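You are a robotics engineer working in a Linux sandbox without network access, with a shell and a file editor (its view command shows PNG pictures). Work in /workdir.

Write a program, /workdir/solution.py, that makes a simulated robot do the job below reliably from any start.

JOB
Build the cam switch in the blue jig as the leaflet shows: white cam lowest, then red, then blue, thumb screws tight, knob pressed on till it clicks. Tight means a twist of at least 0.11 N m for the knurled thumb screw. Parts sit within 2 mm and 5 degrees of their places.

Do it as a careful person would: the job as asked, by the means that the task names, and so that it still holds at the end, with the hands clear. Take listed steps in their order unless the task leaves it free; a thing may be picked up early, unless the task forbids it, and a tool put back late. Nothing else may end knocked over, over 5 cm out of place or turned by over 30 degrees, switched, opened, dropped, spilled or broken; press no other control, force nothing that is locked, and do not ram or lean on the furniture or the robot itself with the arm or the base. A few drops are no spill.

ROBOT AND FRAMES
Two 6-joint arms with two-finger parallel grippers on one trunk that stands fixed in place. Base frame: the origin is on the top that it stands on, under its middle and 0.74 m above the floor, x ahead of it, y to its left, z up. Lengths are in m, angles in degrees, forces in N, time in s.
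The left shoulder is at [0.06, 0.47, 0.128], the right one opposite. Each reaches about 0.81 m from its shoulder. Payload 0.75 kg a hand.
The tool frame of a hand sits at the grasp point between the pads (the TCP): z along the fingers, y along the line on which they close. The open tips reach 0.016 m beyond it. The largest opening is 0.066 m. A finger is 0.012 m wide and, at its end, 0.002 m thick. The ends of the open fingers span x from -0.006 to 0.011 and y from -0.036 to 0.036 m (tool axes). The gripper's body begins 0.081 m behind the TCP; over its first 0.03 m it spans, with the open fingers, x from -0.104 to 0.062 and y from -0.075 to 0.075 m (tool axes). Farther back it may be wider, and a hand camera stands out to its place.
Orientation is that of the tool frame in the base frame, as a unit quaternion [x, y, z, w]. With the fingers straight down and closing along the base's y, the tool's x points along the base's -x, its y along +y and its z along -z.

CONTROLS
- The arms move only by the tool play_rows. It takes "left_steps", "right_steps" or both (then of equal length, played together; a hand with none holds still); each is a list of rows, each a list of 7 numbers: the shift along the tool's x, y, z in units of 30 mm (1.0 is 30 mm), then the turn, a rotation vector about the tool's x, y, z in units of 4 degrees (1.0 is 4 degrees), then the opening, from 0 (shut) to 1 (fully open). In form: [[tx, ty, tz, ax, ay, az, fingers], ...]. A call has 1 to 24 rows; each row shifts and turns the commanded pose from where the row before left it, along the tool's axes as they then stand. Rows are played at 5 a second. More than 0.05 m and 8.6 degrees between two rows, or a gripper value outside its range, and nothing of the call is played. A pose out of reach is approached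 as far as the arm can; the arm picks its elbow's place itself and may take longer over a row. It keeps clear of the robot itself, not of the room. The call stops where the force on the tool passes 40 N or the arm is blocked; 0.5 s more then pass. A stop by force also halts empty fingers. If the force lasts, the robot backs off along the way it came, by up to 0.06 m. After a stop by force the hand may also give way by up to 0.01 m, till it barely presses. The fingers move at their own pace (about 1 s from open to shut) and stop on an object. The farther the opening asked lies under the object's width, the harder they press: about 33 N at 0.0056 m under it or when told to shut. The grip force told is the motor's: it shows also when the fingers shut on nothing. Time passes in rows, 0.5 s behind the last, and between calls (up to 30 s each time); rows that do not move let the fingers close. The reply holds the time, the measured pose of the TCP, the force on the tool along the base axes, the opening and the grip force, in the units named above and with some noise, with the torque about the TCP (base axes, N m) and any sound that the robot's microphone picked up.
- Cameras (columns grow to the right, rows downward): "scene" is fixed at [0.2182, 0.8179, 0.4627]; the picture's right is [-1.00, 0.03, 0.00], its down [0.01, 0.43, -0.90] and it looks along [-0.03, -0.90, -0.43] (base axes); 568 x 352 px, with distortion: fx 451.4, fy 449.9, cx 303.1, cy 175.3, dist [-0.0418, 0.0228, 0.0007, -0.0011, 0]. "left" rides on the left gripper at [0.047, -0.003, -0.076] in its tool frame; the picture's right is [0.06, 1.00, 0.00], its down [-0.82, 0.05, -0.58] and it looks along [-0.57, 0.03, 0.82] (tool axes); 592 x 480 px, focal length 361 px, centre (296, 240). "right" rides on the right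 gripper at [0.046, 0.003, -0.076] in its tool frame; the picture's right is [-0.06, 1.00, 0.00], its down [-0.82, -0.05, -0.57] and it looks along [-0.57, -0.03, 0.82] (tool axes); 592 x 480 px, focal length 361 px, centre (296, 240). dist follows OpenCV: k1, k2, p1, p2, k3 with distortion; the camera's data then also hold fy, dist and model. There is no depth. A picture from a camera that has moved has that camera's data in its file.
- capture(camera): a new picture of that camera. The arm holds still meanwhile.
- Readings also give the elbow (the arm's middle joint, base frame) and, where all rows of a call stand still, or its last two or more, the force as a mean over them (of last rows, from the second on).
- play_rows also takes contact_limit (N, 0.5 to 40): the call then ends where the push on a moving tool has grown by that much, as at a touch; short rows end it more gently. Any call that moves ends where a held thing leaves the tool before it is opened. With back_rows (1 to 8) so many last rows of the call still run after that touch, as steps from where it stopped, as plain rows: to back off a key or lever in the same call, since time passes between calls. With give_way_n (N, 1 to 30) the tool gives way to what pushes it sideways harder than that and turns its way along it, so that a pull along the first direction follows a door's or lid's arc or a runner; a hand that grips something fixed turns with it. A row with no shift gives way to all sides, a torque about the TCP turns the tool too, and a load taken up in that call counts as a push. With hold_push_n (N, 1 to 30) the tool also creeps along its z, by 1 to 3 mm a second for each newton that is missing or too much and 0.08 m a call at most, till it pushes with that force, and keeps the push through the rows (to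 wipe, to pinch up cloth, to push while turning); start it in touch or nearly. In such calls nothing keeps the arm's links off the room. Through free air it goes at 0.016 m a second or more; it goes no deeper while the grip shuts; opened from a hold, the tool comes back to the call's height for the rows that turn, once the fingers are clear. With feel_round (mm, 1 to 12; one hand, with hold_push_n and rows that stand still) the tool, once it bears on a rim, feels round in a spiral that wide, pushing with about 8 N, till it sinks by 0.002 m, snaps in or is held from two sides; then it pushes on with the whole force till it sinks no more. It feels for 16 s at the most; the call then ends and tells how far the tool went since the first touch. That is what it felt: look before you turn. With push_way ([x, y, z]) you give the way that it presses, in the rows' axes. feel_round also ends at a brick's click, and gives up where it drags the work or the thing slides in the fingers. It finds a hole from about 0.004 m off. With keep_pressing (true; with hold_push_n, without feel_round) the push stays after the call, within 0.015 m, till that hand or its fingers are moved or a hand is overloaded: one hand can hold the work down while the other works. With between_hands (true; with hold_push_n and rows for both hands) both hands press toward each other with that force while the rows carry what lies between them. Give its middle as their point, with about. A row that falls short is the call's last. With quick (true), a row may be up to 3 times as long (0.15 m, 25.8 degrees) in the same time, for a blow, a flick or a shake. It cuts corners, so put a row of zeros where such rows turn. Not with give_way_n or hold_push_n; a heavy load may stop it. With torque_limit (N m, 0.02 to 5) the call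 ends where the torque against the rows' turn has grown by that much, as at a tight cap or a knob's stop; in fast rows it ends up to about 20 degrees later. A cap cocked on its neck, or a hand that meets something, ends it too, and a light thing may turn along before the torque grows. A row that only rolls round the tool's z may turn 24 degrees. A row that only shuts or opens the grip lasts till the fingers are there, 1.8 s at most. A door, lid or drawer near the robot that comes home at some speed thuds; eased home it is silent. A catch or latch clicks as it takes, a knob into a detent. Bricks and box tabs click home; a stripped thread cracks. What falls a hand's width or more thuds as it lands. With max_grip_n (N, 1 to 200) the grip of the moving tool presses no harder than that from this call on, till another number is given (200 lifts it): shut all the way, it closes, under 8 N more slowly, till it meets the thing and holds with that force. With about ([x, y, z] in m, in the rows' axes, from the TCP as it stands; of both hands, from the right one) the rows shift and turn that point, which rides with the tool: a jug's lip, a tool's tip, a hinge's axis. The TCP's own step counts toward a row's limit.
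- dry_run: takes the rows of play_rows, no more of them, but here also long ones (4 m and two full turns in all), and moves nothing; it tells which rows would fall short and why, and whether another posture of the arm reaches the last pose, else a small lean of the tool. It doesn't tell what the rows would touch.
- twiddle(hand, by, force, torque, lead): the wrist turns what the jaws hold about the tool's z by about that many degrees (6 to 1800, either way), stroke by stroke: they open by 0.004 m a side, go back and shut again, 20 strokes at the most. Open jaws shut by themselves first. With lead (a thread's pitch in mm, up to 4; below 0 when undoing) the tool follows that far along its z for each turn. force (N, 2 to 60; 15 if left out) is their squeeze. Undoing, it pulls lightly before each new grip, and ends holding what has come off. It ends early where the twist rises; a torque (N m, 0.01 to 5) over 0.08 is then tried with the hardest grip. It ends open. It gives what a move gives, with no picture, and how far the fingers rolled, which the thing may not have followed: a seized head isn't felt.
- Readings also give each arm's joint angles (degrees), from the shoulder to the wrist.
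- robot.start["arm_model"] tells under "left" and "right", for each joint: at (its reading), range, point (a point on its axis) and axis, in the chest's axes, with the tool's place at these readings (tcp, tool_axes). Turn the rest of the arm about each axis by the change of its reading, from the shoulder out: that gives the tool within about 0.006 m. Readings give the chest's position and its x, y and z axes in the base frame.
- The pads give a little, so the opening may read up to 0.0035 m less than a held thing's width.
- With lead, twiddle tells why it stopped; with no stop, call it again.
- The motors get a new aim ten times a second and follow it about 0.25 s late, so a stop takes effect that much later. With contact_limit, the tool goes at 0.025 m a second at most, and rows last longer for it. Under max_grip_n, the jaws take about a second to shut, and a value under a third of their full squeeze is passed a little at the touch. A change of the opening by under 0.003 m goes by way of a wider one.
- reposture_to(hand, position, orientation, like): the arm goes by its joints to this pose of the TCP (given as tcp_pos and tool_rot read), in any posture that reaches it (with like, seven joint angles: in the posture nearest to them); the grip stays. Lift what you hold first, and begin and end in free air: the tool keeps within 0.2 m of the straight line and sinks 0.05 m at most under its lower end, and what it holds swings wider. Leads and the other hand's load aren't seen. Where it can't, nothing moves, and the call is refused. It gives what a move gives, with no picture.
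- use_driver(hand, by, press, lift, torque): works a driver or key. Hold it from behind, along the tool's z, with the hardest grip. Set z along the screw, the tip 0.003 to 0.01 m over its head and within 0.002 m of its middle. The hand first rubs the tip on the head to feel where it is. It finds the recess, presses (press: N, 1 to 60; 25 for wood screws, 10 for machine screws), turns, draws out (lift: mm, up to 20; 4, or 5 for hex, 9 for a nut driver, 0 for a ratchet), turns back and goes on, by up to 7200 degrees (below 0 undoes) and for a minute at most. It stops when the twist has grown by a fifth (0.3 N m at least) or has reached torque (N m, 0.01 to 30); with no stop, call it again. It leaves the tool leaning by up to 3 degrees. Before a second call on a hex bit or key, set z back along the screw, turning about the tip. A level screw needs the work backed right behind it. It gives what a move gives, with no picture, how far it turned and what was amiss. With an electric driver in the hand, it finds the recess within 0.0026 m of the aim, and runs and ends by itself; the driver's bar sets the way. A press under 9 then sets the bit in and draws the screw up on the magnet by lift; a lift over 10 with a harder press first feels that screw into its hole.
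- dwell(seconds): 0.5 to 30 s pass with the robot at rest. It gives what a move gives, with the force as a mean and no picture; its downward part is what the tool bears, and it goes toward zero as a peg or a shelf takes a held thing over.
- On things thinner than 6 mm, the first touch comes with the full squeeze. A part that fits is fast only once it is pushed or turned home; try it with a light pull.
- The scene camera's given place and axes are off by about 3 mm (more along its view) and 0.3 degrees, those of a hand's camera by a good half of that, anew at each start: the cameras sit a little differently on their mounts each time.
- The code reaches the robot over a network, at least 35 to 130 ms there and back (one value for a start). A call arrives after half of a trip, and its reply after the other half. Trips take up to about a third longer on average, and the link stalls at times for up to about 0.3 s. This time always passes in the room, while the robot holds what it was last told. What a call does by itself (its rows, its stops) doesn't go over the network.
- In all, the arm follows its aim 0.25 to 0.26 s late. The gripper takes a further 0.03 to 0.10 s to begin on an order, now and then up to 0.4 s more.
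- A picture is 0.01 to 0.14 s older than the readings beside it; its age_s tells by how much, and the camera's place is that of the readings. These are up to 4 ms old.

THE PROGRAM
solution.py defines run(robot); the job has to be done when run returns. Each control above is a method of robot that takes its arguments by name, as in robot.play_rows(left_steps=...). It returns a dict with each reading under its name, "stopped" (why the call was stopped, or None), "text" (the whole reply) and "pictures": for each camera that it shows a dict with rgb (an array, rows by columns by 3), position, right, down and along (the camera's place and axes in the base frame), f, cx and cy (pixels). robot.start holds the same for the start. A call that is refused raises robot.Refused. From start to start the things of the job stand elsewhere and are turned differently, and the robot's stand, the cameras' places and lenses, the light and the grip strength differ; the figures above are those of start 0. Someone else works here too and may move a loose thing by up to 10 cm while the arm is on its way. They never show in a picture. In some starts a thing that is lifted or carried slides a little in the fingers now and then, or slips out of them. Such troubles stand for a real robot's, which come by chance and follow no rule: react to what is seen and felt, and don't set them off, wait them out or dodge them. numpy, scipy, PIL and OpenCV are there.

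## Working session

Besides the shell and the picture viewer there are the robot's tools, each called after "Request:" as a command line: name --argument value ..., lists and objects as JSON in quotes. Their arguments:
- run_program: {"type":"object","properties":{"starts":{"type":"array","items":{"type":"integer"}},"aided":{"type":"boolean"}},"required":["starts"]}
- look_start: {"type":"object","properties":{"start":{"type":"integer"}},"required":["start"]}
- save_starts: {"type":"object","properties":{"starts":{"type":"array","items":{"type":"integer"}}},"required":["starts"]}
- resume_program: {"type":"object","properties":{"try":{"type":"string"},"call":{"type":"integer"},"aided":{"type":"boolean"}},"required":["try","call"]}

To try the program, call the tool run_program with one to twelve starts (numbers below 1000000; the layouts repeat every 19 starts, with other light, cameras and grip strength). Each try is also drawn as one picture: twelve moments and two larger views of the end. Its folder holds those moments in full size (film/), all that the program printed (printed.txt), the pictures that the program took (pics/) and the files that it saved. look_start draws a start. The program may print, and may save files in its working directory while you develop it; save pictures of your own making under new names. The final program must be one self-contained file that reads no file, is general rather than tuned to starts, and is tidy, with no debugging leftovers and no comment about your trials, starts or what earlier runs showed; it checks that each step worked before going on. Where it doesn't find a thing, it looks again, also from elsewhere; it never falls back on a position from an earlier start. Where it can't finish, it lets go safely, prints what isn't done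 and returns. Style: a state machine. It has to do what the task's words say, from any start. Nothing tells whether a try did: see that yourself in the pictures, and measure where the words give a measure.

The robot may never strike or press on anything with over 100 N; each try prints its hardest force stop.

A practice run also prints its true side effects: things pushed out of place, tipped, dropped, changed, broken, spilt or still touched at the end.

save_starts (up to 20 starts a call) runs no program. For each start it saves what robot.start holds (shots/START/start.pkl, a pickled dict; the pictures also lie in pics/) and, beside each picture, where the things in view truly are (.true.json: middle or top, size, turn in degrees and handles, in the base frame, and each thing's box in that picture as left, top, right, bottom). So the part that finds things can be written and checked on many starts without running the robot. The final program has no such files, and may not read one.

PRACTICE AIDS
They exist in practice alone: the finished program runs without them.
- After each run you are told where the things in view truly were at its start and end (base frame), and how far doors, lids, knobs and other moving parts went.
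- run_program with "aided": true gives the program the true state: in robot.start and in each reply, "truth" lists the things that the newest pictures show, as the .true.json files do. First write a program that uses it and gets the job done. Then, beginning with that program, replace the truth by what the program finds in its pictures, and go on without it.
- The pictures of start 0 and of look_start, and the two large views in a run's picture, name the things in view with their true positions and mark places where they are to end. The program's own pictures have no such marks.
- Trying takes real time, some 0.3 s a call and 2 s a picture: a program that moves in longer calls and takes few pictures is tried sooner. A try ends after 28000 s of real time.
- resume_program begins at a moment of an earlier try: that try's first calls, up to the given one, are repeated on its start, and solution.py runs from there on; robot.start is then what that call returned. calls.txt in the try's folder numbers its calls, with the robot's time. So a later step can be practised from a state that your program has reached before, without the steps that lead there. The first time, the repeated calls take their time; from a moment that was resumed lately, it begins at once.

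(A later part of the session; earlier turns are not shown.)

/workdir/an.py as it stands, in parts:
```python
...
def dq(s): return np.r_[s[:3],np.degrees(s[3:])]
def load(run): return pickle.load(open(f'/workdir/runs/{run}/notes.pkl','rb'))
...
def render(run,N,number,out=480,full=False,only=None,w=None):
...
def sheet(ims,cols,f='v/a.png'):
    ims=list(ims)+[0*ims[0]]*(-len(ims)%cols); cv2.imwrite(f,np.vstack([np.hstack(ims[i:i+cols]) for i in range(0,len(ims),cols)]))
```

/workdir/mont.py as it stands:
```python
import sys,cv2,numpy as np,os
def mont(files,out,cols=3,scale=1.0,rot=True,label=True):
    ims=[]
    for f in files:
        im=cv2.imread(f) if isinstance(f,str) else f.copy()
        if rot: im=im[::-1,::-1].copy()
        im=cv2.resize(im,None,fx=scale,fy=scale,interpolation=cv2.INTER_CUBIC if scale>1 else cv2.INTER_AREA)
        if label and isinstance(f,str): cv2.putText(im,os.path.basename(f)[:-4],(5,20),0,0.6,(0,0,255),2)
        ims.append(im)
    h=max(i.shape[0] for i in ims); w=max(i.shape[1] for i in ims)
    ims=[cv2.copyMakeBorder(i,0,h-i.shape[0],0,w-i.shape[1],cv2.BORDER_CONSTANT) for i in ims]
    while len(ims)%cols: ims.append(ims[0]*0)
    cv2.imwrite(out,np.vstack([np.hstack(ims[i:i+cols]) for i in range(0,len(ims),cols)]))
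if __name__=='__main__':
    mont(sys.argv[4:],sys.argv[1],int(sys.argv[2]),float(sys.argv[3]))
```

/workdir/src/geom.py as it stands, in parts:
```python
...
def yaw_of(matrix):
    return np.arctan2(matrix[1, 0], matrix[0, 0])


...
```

```bash
cd /workdir && export OMP_NUM_THREADS=1; cat > _a.py <<'E'
from an import *
np.set_printoptions(precision=1)
for s,k in ((3,17),(14,17),(18,17),(3,16)):
    N,C=load(f'021_start{s}'); print(s,k,[(n[4],round(n[8],2),dq(n[11])) for n in N if n[3]=='fit' and n[1]==k and n[0]=='reach_head'])
    for n in [n for n in N if n[3]=='stroke' and n[1]==k][:12]:
        hand=[h for h in('left','right') if h+'_steps' in C[n[2]-1][1]][0]; R=C[n[2]-1][2]; G=C[n[2]-2][2]; O=C[n[2]-3][2]
        T=[t for t in R.get('truth',[]) if 'screw' in t['name'] and np.hypot(*(np.array(t['centre'][:2])-R[hand+'_tcp_pos'][:2]))<0.028]
        p=lambda r:1000*np.array(r[hand+'_tcp_pos'])
        print(f'  {n[4]} {n[6]:.0f}{"T" if R["stopped"] else " "} off',n[7],'grip moved',p(G)-p(O),'roll moved',p(R)-p(G),'F',np.array(G[hand+'_wrist_force']).round(),np.array(R[hand+'_wrist_force']).round(),f'w{n[8]:.1f}',R[hand+'_gripper_force'],G[hand+'_wrist_torque'][2],R[hand+'_wrist_torque'][2],(T[0]['centre'],T[0].get('tilt')) if T else '')
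    print(R[hand+'_joint angles'])
E
python _a.py
```

```text
3 17 [('stack', 0.49, array([ 0.3,  0.4, -0.8,  0.3, -0.1,  0.1]))]
  15 257  off [-10.    3.8   1.9] grip moved [ 1.  -0.1  0. ] roll moved [-6.5  2.9  2.7] F [-0.  4.  1.] [-3.  0. -1.] w0.1 0.0 -0.04 0.08 ([0.171, 0.035, 0.087], 6)
  15 257  off [-0.7  0.7  0.5] grip moved [-0.3  0.5  0.3] roll moved [-2.2  1.   0. ] F [2. 6. 1.] [-2. -7. -1.] w14.1 14.2 -0.01 0.02 ([0.169, 0.04, 0.081], 1)
  15 257  off [-0.2  0.3  0.1] grip moved [0.1 0.2 0. ] roll moved [-0.6  0.4 -0.8] F [-0.  1. -0.] [-1. -3.  0.] w14.6 14.0 -0.02 0.04 ([0.169, 0.04, 0.08], 0)
  15 188T off [-1.1 -0.1  0.9] grip moved [ 0.  -0.3  0. ] roll moved [-1.5  0.1  0.4] F [1. 8. 6.] [-0.  3.  0.] w14.8 14.0 -0.03 -0.01 ([0.169, 0.041, 0.079], 0)
  200 57  off [ 1.7 -0.8 -1.8] grip moved [-0.3  0.1  0.3] roll moved [ 1.3 -0.5  1.2] F [0. 5. 1.] [-0.  1.  0.] w14.4 30.0 -0.02 0.05 ([0.171, 0.041, 0.081], 2)
  200 57  off [ 2.3 -0.2  0.7] grip moved [-0.7 -0.1  0.1] roll moved [1.9 0.2 1.4] F [-0.  0.  1.] [ 0. -4. -1.] w14.6 29.6 -0.04 0.05 ([0.171, 0.041, 0.081], 2)
  200 57  off [ 0.7 -0.  -0.4] grip moved [-0.7  0.1  0.1] roll moved [ 0.1 -0.4  0. ] F [ 2. 14.  0.] [-0. -4.  1.] w14.8 30.0 0.04 0.03 ([0.169, 0.041, 0.079], 0)
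  15 62T off [-0.3 -1.4  1.1] grip moved [ 0.  -0.2  0.2] roll moved [-0.8 -1.3  0.8] F [0. 1. 0.] [ -3. -16.  -0.] w14.7 13.8 -0.03 -0.08 ([0.169, 0.041, 0.079], 0)
  200 56  off [ 1.5 -0.3 -1.3] grip moved [-1.2  0.6  0.6] roll moved [ 1.6 -0.5  1.2] F [ 0.  0. -1.] [1. 6. 0.] w14.2 30.1 -0.01 0.06 ([0.17, 0.041, 0.08], 1)
  200 56  off [2.4 0.4 1. ] grip moved [-1.4  0.2  0.4] roll moved [ 2.5 -0.5  0.6] F [ 1.  9. -0.] [ 3. 16.  3.] w14.4 30.3 0.02 0.1 ([0.17, 0.041, 0.079], 1)
  200 56  off [2.2 0.3 2.2] grip moved [-0.8  0.4  0. ] roll moved [1.8 0.  1.1] F [2. 7. 0.] [ 2. 11.  2.] w14.7 29.9 -0.01 0.08 ([0.17, 0.041, 0.08], 1)
  15 170T off [-1.1 -0.5  2.7] grip moved [ 0.  -0.4  0.2] roll moved [-2.3 -0.8  0.2] F [-0. -4.  0.] [ -4. -17.  -0.] w15.0 14.5 -0.01 -0.05 ([0.169, 0.041, 0.078], 0)
[77.7, 33.6, 0.0, 59.0, 0.7, 86.3, 69.8]
14 17 [('stack', 0.6, array([ 1. , -0.4,  0.9,  0.4,  0.1, -0.3]))]
  15 258  off [-0.2  1.8  0.2] grip moved [ 0.5 -0.8  1. ] roll moved [-1.3 -1.5 -1.5] F [-0.  2.  1.] [-0. -7.  3.] w14.8 13.7 -0.03 0.02 
  15 257  off [-0.4  2.2 -0.7] grip moved [ 1.1  0.1 -0.1] roll moved [-2.5 -0.4 -1.1] F [ 1. -3.  2.] [-2.  5. -2.] w14.7 13.8 0.01 0.03 
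  15 257  off [ 0.7  1.5 -0.7] grip moved [ 0.7 -0.4 -0.1] roll moved [-0.8 -0.4  0. ] F [ 0.  2. -1.] [-1. -2.  0.] w15.1 14.0 0.02 -0.02 
  15 258  off [ 0.6  0.8 -1.3] grip moved [ 0.3 -0.2  0.2] roll moved [-0.6 -0.9 -0.3] F [ 0. -0.  1.] [ 1. -0. -1.] w14.9 14.0 0.0 -0.02 
  15 112T off [ 0.1  1.3 -0.1] grip moved [ 0.5 -0.8  0.2] roll moved [-1.3  0.   0.8] F [-1. -2. -0.] [-2. 14.  0.] w14.9 12.9 -0.1 -0.09 
  200 57  off [ 0.3 -0.5 -1.4] grip moved [-0.7  0.1  0.3] roll moved [-0.3 -1.1  0. ] F [-3. 17. -2.] [-2. 11. -0.] w14.7 28.1 0.03 0.07 
  200 57  off [-0.2 -1.  -0.6] grip moved [-1.3  0.   0.4] roll moved [-1.  -0.1 -0.2] F [-1.  2.  0.] [ 0. -9.  4.] w14.7 27.9 -0.01 0.09 
  200 56  off [-0.8 -0.4 -2.6] grip moved [0.1 0.2 0. ] roll moved [-1.2  0.6 -0.2] F [  2. -18.   3.] [-2.  6. -0.] w14.6 27.8 -0.04 0.11 
  15 199T off [-0.7 -0.1 -2.2] grip moved [-0.3  0.2 -1.2] roll moved [-1.1  0.4 -0.4] F [-2. 10. -1.] [-2. 13. -0.] w14.7 14.0 -0.03 -0.06 
  200 57  off [-0.6  0.2 -4.8] grip moved [-1.6 -1.2  0.5] roll moved [-0.6  0.3  0.4] F [ 1. -5.  1.] [ 1. -9. -1.] w14.3 27.7 -0.03 0.05 
  200 57  off [-1.5 -1.1 -0.9] grip moved [-0.1  0.   0.1] roll moved [-1.6  0.3  0. ] F [  2. -19.   4.] [  1. -11.  -1.] w14.4 27.6 -0.04 0.1 
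  200 57  off [-0.8 -0.   0.6] grip moved [ 0.  -0.2  0.2] roll moved [-1.   0.8  0.2] F [  1. -11.   2.] [ 1. -9.  1.] w14.1 28.2 -0.04 0.08 
[81.5, 32.8, 0.0, 59.4, 1.5, 87.7, -58.2]
18 17 [('stack', 0.52, array([-0.5,  0.1, -0.8, -0.4,  0.5,  0.2]))]
  15 257  off [-1.  -0.4  2.3] grip moved [-0.1  0.2  0.3] roll moved [0.3 0.2 0.2] F [-2. -6. -0.] [-1. -0. -0.] w14.7 14.0 -0.03 0.01 
  15 257  off [-1.2  0.3  1.7] grip moved [ 0.2  0.3 -0.1] roll moved [-0.7  0.1 -1.2] F [-0. -3. -0.] [-0.  0. -0.] w14.6 13.6 0.02 0.06 
  15 257  off [-1.7  0.3  1.2] grip moved [-0.1  0.  -0.1] roll moved [-1.4 -0.3 -0.8] F [0. 2. 2.] [1. 4. 2.] w14.4 13.7 0.02 0.05 
  15 257  off [-1.5  0.5  1.3] grip moved [0.  0.4 0. ] roll moved [-0.7 -0.3 -1. ] F [1. 5. 4.] [-2. -5. -0.] w14.8 13.8 0.0 0.02 
  15 257  off [-1.7  0.2  1.2] grip moved [-0.1  0.   0. ] roll moved [-1.8 -0.2 -0.1] F [-0. -4. -0.] [-1. -1.  0.] w14.6 13.5 0.02 0.04 
  15 257  off [-2.   1.   0.9] grip moved [-0.1  0.2  0.1] roll moved [-1.4  1.2 -0.1] F [-1. -1.  0.] [0. 1. 0.] w14.6 14.3 -0.01 0.05 
  15 257  off [-1.  -0.3 -0.2] grip moved [0.4 0.4 0.2] roll moved [ 0.2  0.5 -0.3] F [-0. -2. -0.] [-1. -5. -0.] w14.9 14.0 -0.02 0.06 
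  15 81T off [-1.  -0.4 -0.8] grip moved [-0.1 -0.1  0. ] roll moved [-0.6 -0.2 -0.2] F [-0. -0.  0.] [-2. -4. -0.] w14.5 13.7 0.01 -0.1 
  200 56  off [-0.5  0.5 -2.1] grip moved [-1.   0.1  0.4] roll moved [0.5 0.6 0.1] F [-2. -5. -0.] [ 1.  5. -1.] w14.4 24.4 -0.05 0.12 
  200 56  off [-0.9  0.5 -1.1] grip moved [-0.4  0.2  0. ] roll moved [0.1 0.5 0.1] F [1. 7. 1.] [ 4. 10.  2.] w14.3 24.3 -0.01 0.14 
  200 37T off [-0.1  0.6 -0.7] grip moved [-0.5  0.2 -0.1] roll moved [ 0.3 -0.3  0.1] F [ 1.  4. -0.] [-2. -5. -0.] w14.6 23.8 -0.01 -0.06 
[75.7, 22.1, 0.0, 77.9, 3.7, 77.6, 40.6]
3 16 [('stack', 0.63, array([-0.4, -1. ,  0.6, -0.4, -0.1, -0.4]))]
  15 243  off [-1.4 -0.2 -1.8] grip moved [0.3 0.1 0.2] roll moved [ 0.4 -0.4  1. ] F [-1. -4.  0.] [-1. -4.  1.] w14.6 14.4 -0.01 0.06 ([0.211, -0.001, 0.081], 1)
  15 243  off [-0.2  0.4  0.4] grip moved [ 0.3 -0.1  0.1] roll moved [ 0.6 -0.4  0. ] F [0. 3. 0.] [-1.  1.  0.] w14.7 13.4 -0.06 0.1 ([0.211, 0.0, 0.08], 0)
  15 243  off [-0.2  0.5  0. ] grip moved [-0.2 -0.1  0. ] roll moved [-0.1 -0.4 -0.5] F [-0.  0. -1.] [ 1.  4. -1.] w14.7 12.9 0.0 0.03 ([0.211, -0.001, 0.079], 0)
  15 243  off [-0.7 -0.1 -0.3] grip moved [0.1 0.  0.1] roll moved [-0.5 -0.4 -0.2] F [2. 3. 0.] [-1.  0. -0.] w15.0 14.1 -0.03 0.01 ([0.211, -0.001, 0.079], 0)
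  15 243  off [-0.7 -0.3 -0.2] grip moved [-0.1 -0.3 -0.2] roll moved [-0.2 -0.5  0. ] F [2. 8. 2.] [1. 0. 0.] w14.5 14.3 -0.07 0.02 ([0.211, -0.001, 0.078], 0)
  15 243  off [-0.5 -0.2  0.1] grip moved [0.1 0.  0. ] roll moved [-0.2  0.  -0.2] F [-2. -4.  1.] [-0.  1. -1.] w14.6 14.0 -0.03 0.07 ([0.211, -0.001, 0.078], 0)
  15 242  off [-0.3  0.5  1. ] grip moved [-0.1  0.   0.1] roll moved [-0.3  0.2 -0.3] F [-0. -1. -0.] [-0. -2.  1.] w14.5 13.8 0.03 0.01 ([0.211, -0.001, 0.077], 0)
  15 242  off [-0.6  0.1  0.9] grip moved [ 0.  -0.2 -0.1] roll moved [-0.5  0.  -0.1] F [3. 6. 3.] [ -4. -11.  -0.] w14.6 14.1 0.0 0.06 ([0.211, -0.001, 0.077], 0)
  15 242  off [-0.7  0.6  1.1] grip moved [-0.1 -0.2  0. ] roll moved [-0.5  0.3 -0.3] F [3. 6. 3.] [-2. -2.  0.] w14.5 14.3 0.0 0.07 ([0.211, -0.001, 0.076], 0)
  15 90T off [-0.6  0.1  1.4] grip moved [ 0.  -0.1  0. ] roll moved [-0.4 -0.1  0.1] F [-2. -6.  0.] [-4. -9.  1.] w14.6 13.9 0.02 -0.08 ([0.211, -0.001, 0.076], 0)
  200 56  off [-0.8 -0.3 -2.5] grip moved [-0.9  0.4  0.8] roll moved [-0.5  0.3 -0.1] F [-1. -0.  0.] [ 4. 12.  1.] w14.1 29.6 0.02 0.13 ([0.211, -0.001, 0.076], 1)
  200 57  off [-0.3 -0.4 -1.3] grip moved [-1.2  0.3  0.3] roll moved [ 0.3 -0.4  0.8] F [ 4. 13. -0.] [ 3.  7. -0.] w14.2 30.1 0.0 0.13 ([0.211, -0.001, 0.076], 0)
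[72.0, 27.5, 0.0, 69.8, 0.0, 82.4, 63.7]
```

```bash
cd /workdir && export OMP_NUM_THREADS=1; python an.py 021_start3 17-17 | cut -c1-330 | sed -n '2,9p'; cat > _a.py <<'E'
from an import *
N,C=load('021_start3'); n=[n for n in N if n[3]=='stroke' and n[1]==17][0]
for i in range(n[2]-24,n[2]+6):
    nm,k,r=C[i]
    if nm=='dry_run': continue
    T=[t for t in r.get('truth',[]) if 'screw' in t['name'] and t['centre'][0]<0.19]
    print(i+1,nm,len(k.get('right_steps',[])),(np.array(k['right_steps'])[:,:6].sum(0)*[30,30,30,4,4,4]) if 'right_steps' in k else '',np.array(r.get('right_tcp_pos',0))*1000,r.get('right_gripper_width'),r.get('right_joint angles'),[(t['centre'],t.get('tilt')) for t in T])
E
python _a.py
```

```text
[17 choose t1399 c783] cost 108.9 right screw at [ 251. -122.] tilt 8 w15.6 o27.6
[17 approach t1403 c786] #789screw 0.69/54[-0.  -0.5 -0.  -0.   0.   0. ]
[17 grasp t1407 c789] s1.6@18 s1.7 s1.0 s1.0@19 sink111.6>111.1F-1 grip 14.5 30.1 [ 1.8 -2.   0.6 -0.2 -1.3 -0.3]
[17 lift t1423 c795] #797held 0.76/123[ 0.2  0.  -0.4  0.1  0.   0.2]
[17 bring t1426 c797] #800held 0.73/121[ 0.  -0.3 -0.  -0.2  0.   0.1] #800stack 0.56/1144
[17 align t1434 c801] #802held 0.78/123[ 0.  -0.2 -0.  -0.1  0.   0. ] #802stack 0.57/1138 s1.1@7 s1.1@7 s0.4 #804held 0.76/123[-0.1 -0.2  0.  -0.2  0.   0.1] #804stack 0.56/1111 s0.1@8 s0.1@8
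[17 insert t1436 c804] sink109.1>108.6F5 sink104.4>99.2F5 sink99.6>94.6F5 sink90.0>81.5F5 sink80.5>70.7F7 sink70.9>57.4F4 sink61.3>46.2F3 sink51.8>36.1F2 sink42.2>28.8F4 sink32.6>28.7F10 inserted 2.6 9
[17 release t1452 c814]
831 play_rows 2 [ 0.1 -0.1  5.   0.   0.   0. ] [170.1  38.2 125.9] 0.0214 [77.5, 33.9, 0.0, 59.5, 0.7, 85.5, 28.2] [([0.169, 0.041, 0.081], 0)]
850 play_rows 1 [0. 0. 0. 0. 0. 0.] [169.5  38.2 124.5] 0.0213 [77.6, 34.0, 0.0, 59.6, 0.6, 85.4, 28.2] [([0.169, 0.041, 0.081], 0)]
851 play_rows 6 [   0.     0.     0.     0.     0.  -129.1] [161.2  39.8 123.9] 0.0214 [78.3, 34.1, 0.0, 59.7, 1.2, 85.4, -100.6] [([0.174, 0.041, 0.084], 4)]
852 play_rows 3 [  2.5   0.  -11.2   0.7   0.4   0.2] [165.4  39.2 127.9] 0.0214 [78.0, 34.1, 0.0, 58.9, 0.7, 86.2, -100.8] [([0.177, 0.041, 0.086], 7)]
853 play_rows 1 [0. 0. 0. 0. 0. 0.] [166.4  39.1 127.9] 0.0001 [78.0, 34.1, 0.0, 58.9, 0.5, 86.1, -100.8] [([0.179, 0.041, 0.087], 9)]
854 play_rows 15 [  0.    0.    0.    0.    0.  257.8] [159.9  42.  130.6] 0.0001 [78.5, 33.9, 0.0, 58.6, 1.1, 85.9, 156.6] [([0.171, 0.035, 0.087], 6)]
855 play_rows 1 [0. 0. 0. 0. 0. 0.] [163.4  41.6 131.8] 0.0212 [78.3, 33.9, 0.0, 58.5, 0.8, 86.0, 156.7] [([0.174, 0.035, 0.089], 7)]
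856 play_rows 12 [   0.     0.     0.     0.     0.  -257.8] [171.8  37.5 128.8] 0.0207 [77.4, 33.9, 0.0, 59.0, 0.4, 86.0, -100.3] [([0.169, 0.041, 0.081], 0)]
857 play_rows 1 [-0.8 -0.1  0.   0.  -0.1 -0. ] [171.7  37.4 128.9] 0.0207 [77.4, 33.9, 0.0, 59.0, 0.4, 86.0, -100.5] [([0.169, 0.041, 0.081], 0)]
858 play_rows 1 [0. 0. 0. 0. 0. 0.] [171.4  37.9 129.2] 0.0148 [77.5, 33.9, 0.0, 59.0, 0.4, 86.1, -100.7] [([0.169, 0.041, 0.081], 0)]
859 play_rows 15 [  0.    0.    0.    0.    0.  257.8] [169.2  38.9 129.2] 0.0141 [77.6, 33.8, 0.0, 59.1, 0.8, 85.9, 156.5] [([0.169, 0.04, 0.081], 1)]
860 play_rows 1 [0. 0. 0. 0. 0. 0.] [169.   37.6 127.7] 0.0206 [77.6, 33.9, 0.0, 59.3, 0.7, 86.0, 156.7] [([0.169, 0.041, 0.08], 0)]
```

```bash
cd /workdir && export OMP_NUM_THREADS=1; python an.py 021_start18 11-11 | cut -c1-300 | sed -n '2,8p'; python an.py 021_start12 1-1 | cut -c1-300 | sed -n '2,8p'; python st.py 021 6; python - <<'E'
from an import *
from collections import Counter
for s in (9,18,10,14,3,0,12):
    N,C=load(f'021_start{s}')
    al=Counter(n[1] for n in N if n[3]=='inserted'); ch=Counter(n[1] for n in N if n[3]=='plan')
    print(s,'reinsert',{k:v for k,v in al.items() if v>1},'replan',{k:v for k,v in ch.items() if v>1},'makeshift',[(n[1]) for n in N if n[3]=='plan' and n[11] is None],'maxF',max((round(np.linalg.norm(n[7])),n[1],n[0]) for n in N if n[3]=='sink'))
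E
```

```text
[11 choose t685 c411] cost 129.4 right bridge at [ 209. -110.] tilt 0 w24 o36.0
[11 approach t685 c413]
[11 grasp t697 c417] s1.1@14 s1.1@14 sink23.3>31.9F16 sink20.3>31.9F21
[11 let_go t713 c422]
[11 choose t716 c424] cost 130.7 right bridge at [ 208. -111.] tilt 30 w10 o17.0
[11 approach t716 c426]
[11 grasp t738 c431] s1.0@14 s1.0@14 sink20.2>19.1F3 grip 8.7 23.7 [0.1 1.8 1.1 0.3 0.2 0.2]
[1 choose t147 c87] cost 100.1 left deck at [176. 301.] tilt 0 w58 o66.0
[1 approach t147 c89]
[1 grasp t154 c92]
[1 let_go t173 c94]
[1 choose t178 c96] cost 102.9 left deck at [148. 166.] tilt 0 w58 o66.0
[1 approach t178 c98]
[1 grasp t183 c101] s1.2@21 s0.6 s0.6@20 sink23.4>23.5F4 grip 57.4 26.5 [ 0.6 -1.  -0.  -0.3 -0.3 -0.4]
FOOT near(7) 63..81 -0.5..0.4 -0.2..0.4 -0.2..0.6 -0.1..0.1 | grip(7) 57..58 | held(23) 64..79 0.0..0.1 | stack(23) 76..93 41..473 -0.6..1.3 -0.8..0.9 -1.3..0.3 | ins(7) 0.2..1.1 | placed(7) 63..82 -0.6..0.1 -0.3..0.3 0.3..1.0 -0.1..0.2
DECK near(22) 3.6..83 -3.9..0.7 -0.4..0.4 -0.5..0.4 -1.7..0.1 | grip(21) 57..58 | held(65) 66..79 0.0..0.1 | stack(65) 55..81 243..756 -0.7..0.8 -1.0..0.9 -1.2..0.8 | ins(21) 0.0..0.9 | placed(21) 59..81 -1.1..1.1 -0.5..0.4 -0.0..2.0 -0.7..0.3
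BRIDGE near(43) 70..88 -1.0..0.6 -0.7..0.4 -0.3..1.2 -0.9..0.9 | grip(42) 8.7..23 | held(126) 60..89 0.0..1.3 | stack(126) 54..78 517..1873 -1.2..1.7 -1.6..1.7 -0.9..1.5 | ins(42) -1.7..0.5
CAM near(21) 66..85 -0.8..0.7 -1.1..0.2 -0.3..0.8 -1.3..0.2 | grip(21) 5.7..6.2 | held(68) 62..84 0.0..6.6 | stack(68) 60..77 848..1168 -1.1..1.2 -0.9..1.5 -1.0..1.0 | ins(23) -1.8..3.0 | placed(22) 67..87 -0.6..0.6 -0.4..0.7 -2.8..0.6 -1.4..1.9
HOUSING near(7) 58..79 -0.1..0.3 -0.1..0.3 -0.3..0.3 -0.1..0.2 | grip(7) 57..58 | held(20) 60..73 0.0..0.1 | stack(20) 50..69 557..716 -0.5..0.4 -0.7..0.3 -0.7..1.1 | ins(7) 0.1..0.8 | placed(7) 66..79 -1.3..0.7 -0.2..0.3 0.1..1.3 -0.3..0.2
WHEEL near(7) 76..83 -0.4..0.3 -0.5..-0.2 -0.1..0.6 -0.2..0.4 | grip(7) 5.7..6.1 | held(25) 63..80 0.1..0.3 | stack(25) 64..75 879..1110 -1.1..0.7 -0.8..0.5 0.0..0.9 | ins(7) 0.1..1.2 | placed(7) 66..84 -1.1..1.0 -0.5..0.3 -0.3..2.4 -0.6..0.5
PLATE near(7) 76..82 -0.4..0.2 -0.3..0.4 -0.3..0.2 -0.1..-0.0 | grip(7) 57..58 | held(22) 77..84 0.0..0.1 | stack(22) 52..70 601..735 -1.1..0.4 -0.5..0.3 -1.1..0.6 | ins(7) 0.5..1.2 | placed(7) 78..84 -1.0..0.6 -0.3..0.5 0.1..1.7 -0.3..0.1
SCREW near(14) 46..72 -0.7..0.4 -0.8..0.1 -0.5..0.4 -0.0..0.0 | grip(14) 14..15 | held(63) 72..94 0.1..23 | stack(63) 56..83 414..1878 -3.5..1.5 -1.7..0.9 -0.7..2.2 | ins(16) -7.8..75 | placed(13) 64..84 -0.7..0.1 -0.8..-0.1 -1.3..1.7 -1.9..2.3
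RING near(6) 81..86 -0.8..0.4 -0.5..-0.0 0.1..0.6 -0.1..0.1 | grip(6) 38..40 | held(17) 79..84 0.1..0.2 | stack(17) 55..69 821..1068 -1.6..0.5 -0.9..0.5 -1.4..0.4 | ins(6) -0.1..1.2 | placed(6) 87..94 -0.4..-0.2 -0.4..0.3 -1.2..-0.1 -0.3..0.4
KNOB near(6) 71..79 -0.6..0.2 -0.3..0.3 -0.2..0.3 -0.1..0.2 | grip(6) 11..11 | held(14) 75..82 0.0..0.1 | stack(14) 59..68 1418..1667 -0.1..0.8 -0.6..0.1 -1.2..-0.4 | ins(6) -5.0..-2.8 | placed(6) 72..80 -0.7..0.1 -0.9..0.6 -0.0..0.3 -0.5..0.2
doubts 21 0/11br 0.78 0.80 [-0.3 -2.7  1.7]; 0/16al 0.81 0.88 [ 2.3 -0.  -1.3]; 0/16al 0.69 0.87 [ 5.4  0.7 -3.2]; 0/16al 0.60 0.85 [ 23.1   1.6 -15. ]; 0/17al 0.88 0.88 [ 0.6 -0.5 -0.5]; 10/13br 0.60 0.60 [-0.  -0.   0.1]
9 reinsert {} replan {} makeshift [] maxF (25, 17, 'insert')
18 reinsert {} replan {11: 2} makeshift [] maxF (27, 11, 'grasp')
10 reinsert {} replan {} makeshift [] maxF (24, 2, 'grasp')
14 reinsert {8: 2, 12: 2} replan {} makeshift [] maxF (21, 16, 'insert')
3 reinsert {} replan {} makeshift [] maxF (23, 11, 'grasp')
0 reinsert {16: 4} replan {} makeshift [] maxF (22, 16, 'insert')
12 reinsert {} replan {1: 2, 5: 2, 17: 3} makeshift [] maxF (23, 16, 'insert')
```

```bash
cd /workdir && export OMP_NUM_THREADS=1; python an.py 021_start0 16-16 | cut -c1-520 | sed -n '4,14p'; python an.py 021_start14 8-8 | cut -c1-360 | sed -n '6,9p'; python an.py 021_start14 12-12 | cut -c1-360 | sed -n '6,9p'; cat > _a.py <<'E'
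from an import *
N,C=load('021_start18'); a=[n[2] for n in N if n[3]=='view' and n[1]==11]
N2,C2=load('021_start12'); b=[n[2] for n in N2 if n[3]=='view' and n[1]==1]
m=[n for n in N if n[3]=='map' and n[1]==11][0]; print([(n,p[:2,3].round().tolist(),round(np.degrees(yaw_of(p)))) for n,p,v in m[5] if n in('holder','screw','bridge')])
sheet([render('021_start18',N,a[1],420,True),render('021_start12',N2,b[0],420,True),render('021_start12',N2,b[1],420,True)],3)
E
python _a.py
```

```text
[16 grasp t1014 c584] s1.7@21 s0.3 s0.3@20 sink110.9>110.8F-1 grip 14.6 33.0 [-0.5  0.9  0.1  0.4  0.4  0.1]
[16 lift t1029 c589] #591held 0.81/118[ 0.3  0.7 -0.4  0.3 -0.2  0.1]
[16 bring t1031 c591] #594held 0.93/118[ 0.2 -0.1 -0.   0.1 -0.1 -0. ] #594stack 0.73/1618
[16 align t1039 c595] #596held 0.94/118[ 0.3 -0.2 -0.   0.  -0.2 -0. ] #596stack 0.72/1590 s0.2@7 s0.2@7
[16 insert t1039 c596] sink108.2>109.9F-0 sink103.4>108.5F18 inserted 83.3 9
[16 align t1049 c600] doubt 0.8 0.9 [ 2.3 -0.6 -0.  -0.  -0.   0. ] #601held 0.88/114[ 2.3 -0.6 -0.  -0.2 -1.3  0. ] #601stack 0.71/1583 s3.3@7 s3.3@7 s1.1 s0.7 s0.5 #605held 0.85/119[ 0.2 -0.1  0.  -0.1 -0.1 -0. ] #605stack 0.71/1609 s0.8@5 s0.8@5 s0.4 #607held 0.84/119[ 0.1 -0.1  0.  -0.1 -0.1 -0. ] #607stack 0.70/1606 s0.4@5 s0.4@5
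[16 insert t1057 c607] sink107.9>109.7F1 sink103.1>108.4F14 inserted 83.6 9
[16 align t1065 c611] doubt 0.7 0.9 [ 5.4 -0.   0.7 -0.  -0.1 -0. ] #612held 0.87/118[ 5.4 -0.   0.7 -0.1 -3.2 -0. ] #612stack 0.70/1597 s5.6@6 s5.6@6 s0.6 s0.5 s0.8 s0.9 s0.7 s0.7 s0.9 s2.1 #621held 0.84/121[ 0.1 -0.2 -0.  -0.2 -0.1 -0. ] #621stack 0.68/1517 s1.6@4 s1.6@4 s0.6 s0.6 s0.2 #625held 0.88/121[ 0.1 -0.3 -0.  -0.1 -0.  -0. ] #625stack 0.68/1456 s0.3@4 s0.3@4
[16 insert t1080 c625] sink108.1>110.2F-2 sink103.3>108.3F15 inserted 83.2 9
[16 align t1088 c629] doubt 0.6 0.9 [23.1  0.5  1.6  0.  -0.3 -0. ] #630held 0.85/131[ 23.1   0.5   1.6   0.4 -15.   -0.1] #630stack 0.70/1430 s23.0@8 s23.0@8 s6.5 s1.9 s0.7 s2.1 s0.6 s1.1 s1.1 s2.4 #639held 0.86/131[-0.1 -0.1  0.1 -0.   0.1 -0.1] #639stack 0.83/537 s3.2@9 s3.2@9 s1.1 s0.9 s1.3 s1.9 s1.1 s1.9 s1.1 s1.4 #648held 0.85/131[ 0.  -0.1  0.  -0.   0.  -0.1] #648stack 0.79/640 s1.4@7 s1.4@7 s1.6 s0.7 s0.7 s0.7 s2.0 s1.0 s0.9 s0.9 #657held 0.86/131[ 0.  -0.1  0.1 -0.   0.  -0.1] #657stack 0.79/619 s0.9@8 s0
[16 insert t1130 c666] sink108.7>109.4F2 sink103.9>103.5F4 sink99.1>98.2F5 sink89.6>89.7F5 sink80.0>80.0F4 sink70.5>69.8F4 sink60.9>60.7F4 sink51.3>51.1F5 sink41.8>41.9F5 sink32.2>31.0F3 inserted 5.3 9
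[8 bring t534 c300] #303held 0.64/65[ 0.2 -0.   0.  -0.  -0.  -0.1] #303stack 0.67/1060
[8 align t541 c304] #305held 0.66/68[ 0.4 -0.1  0.   0.  -0.  -0.1] #305stack 0.66/952 s0.6@7 s0.6@7
[8 insert t541 c305] sink66.6>64.3F-2 sink63.0>62.2F5 sink59.4>59.2F5 sink52.1>57.6F15 inserted 3.0 0
[8 align t552 c311] #312held 0.69/66[ 0.5 -0.   0.1  0.  -0.2 -0. ] #312stack 0.63/956 s0.8@7 s0.8@7 s1.7 s0.8 s2.1 s0.7 s0.5 doubt 0.6 0.8 [-6.1  0.3  1.7 -0.   0.3 -0. ] #318held 0.78/53[-6.1  0.3  1.7 -0.2 18.6 -0. ] #318stack 0.63/977 s6.1@14 s6.1@14 s9.9 s0.5 s0.9 s0.5 s0.2 doubt 0.6 0.7 [ 6.5 -0.3 -1.1 -0.  -0.3 -0. ] #324held 0.74/63[  6.5  -0.3  -1.1
[12 bring t779 c450] #453held 0.72/67[ 0.1 -0.1  0.1  0.1 -0.1  0. ] #453stack 0.63/1048
[12 align t788 c454] #455held 0.73/67[ 0.1 -0.1  0.1  0.2 -0.1  0. ] #455stack 0.65/972 s1.1@13 s1.1@13 s0.7 s1.6 s1.0 s1.4 s1.2 s0.7 s0.7 s0.5 #464held 0.70/67[ 0.1 -0.1  0.1  0.1 -0.1  0. ] #464stack 0.65/981 s0.9@10 s0.9@10 s1.5 s0.7 s0.5 #468held 0.69/67[ 0.2 -0.   0.   0.2 -0.1  0. ] #468stack 0.64/985 s0.5@11 s0.5@11
[12 insert t803 c468] sink85.3>84.0F3 sink81.7>80.0F4 sink78.1>77.3F5 sink70.8>76.2F17 inserted 2.8 0
[12 align t815 c474] #475held 0.70/67[ 0.2  0.   0.1  0.1 -0.2  0. ] #475stack 0.64/979 s1.8@4 s1.8@4 s0.1 #477held 0.73/67[ 0.2 -0.1  0.1  0.2 -0.2 -0.1] #477stack 0.64/985 s0.2@4 s0.2@4
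[('bridge', [335.0, -159.0], 160), ('holder', [249.0, -197.0], 90), ('bridge', [209.0, -110.0], 115), ('screw', [249.0, -173.0], 90), ('screw', [248.0, -221.0], 90)]
```

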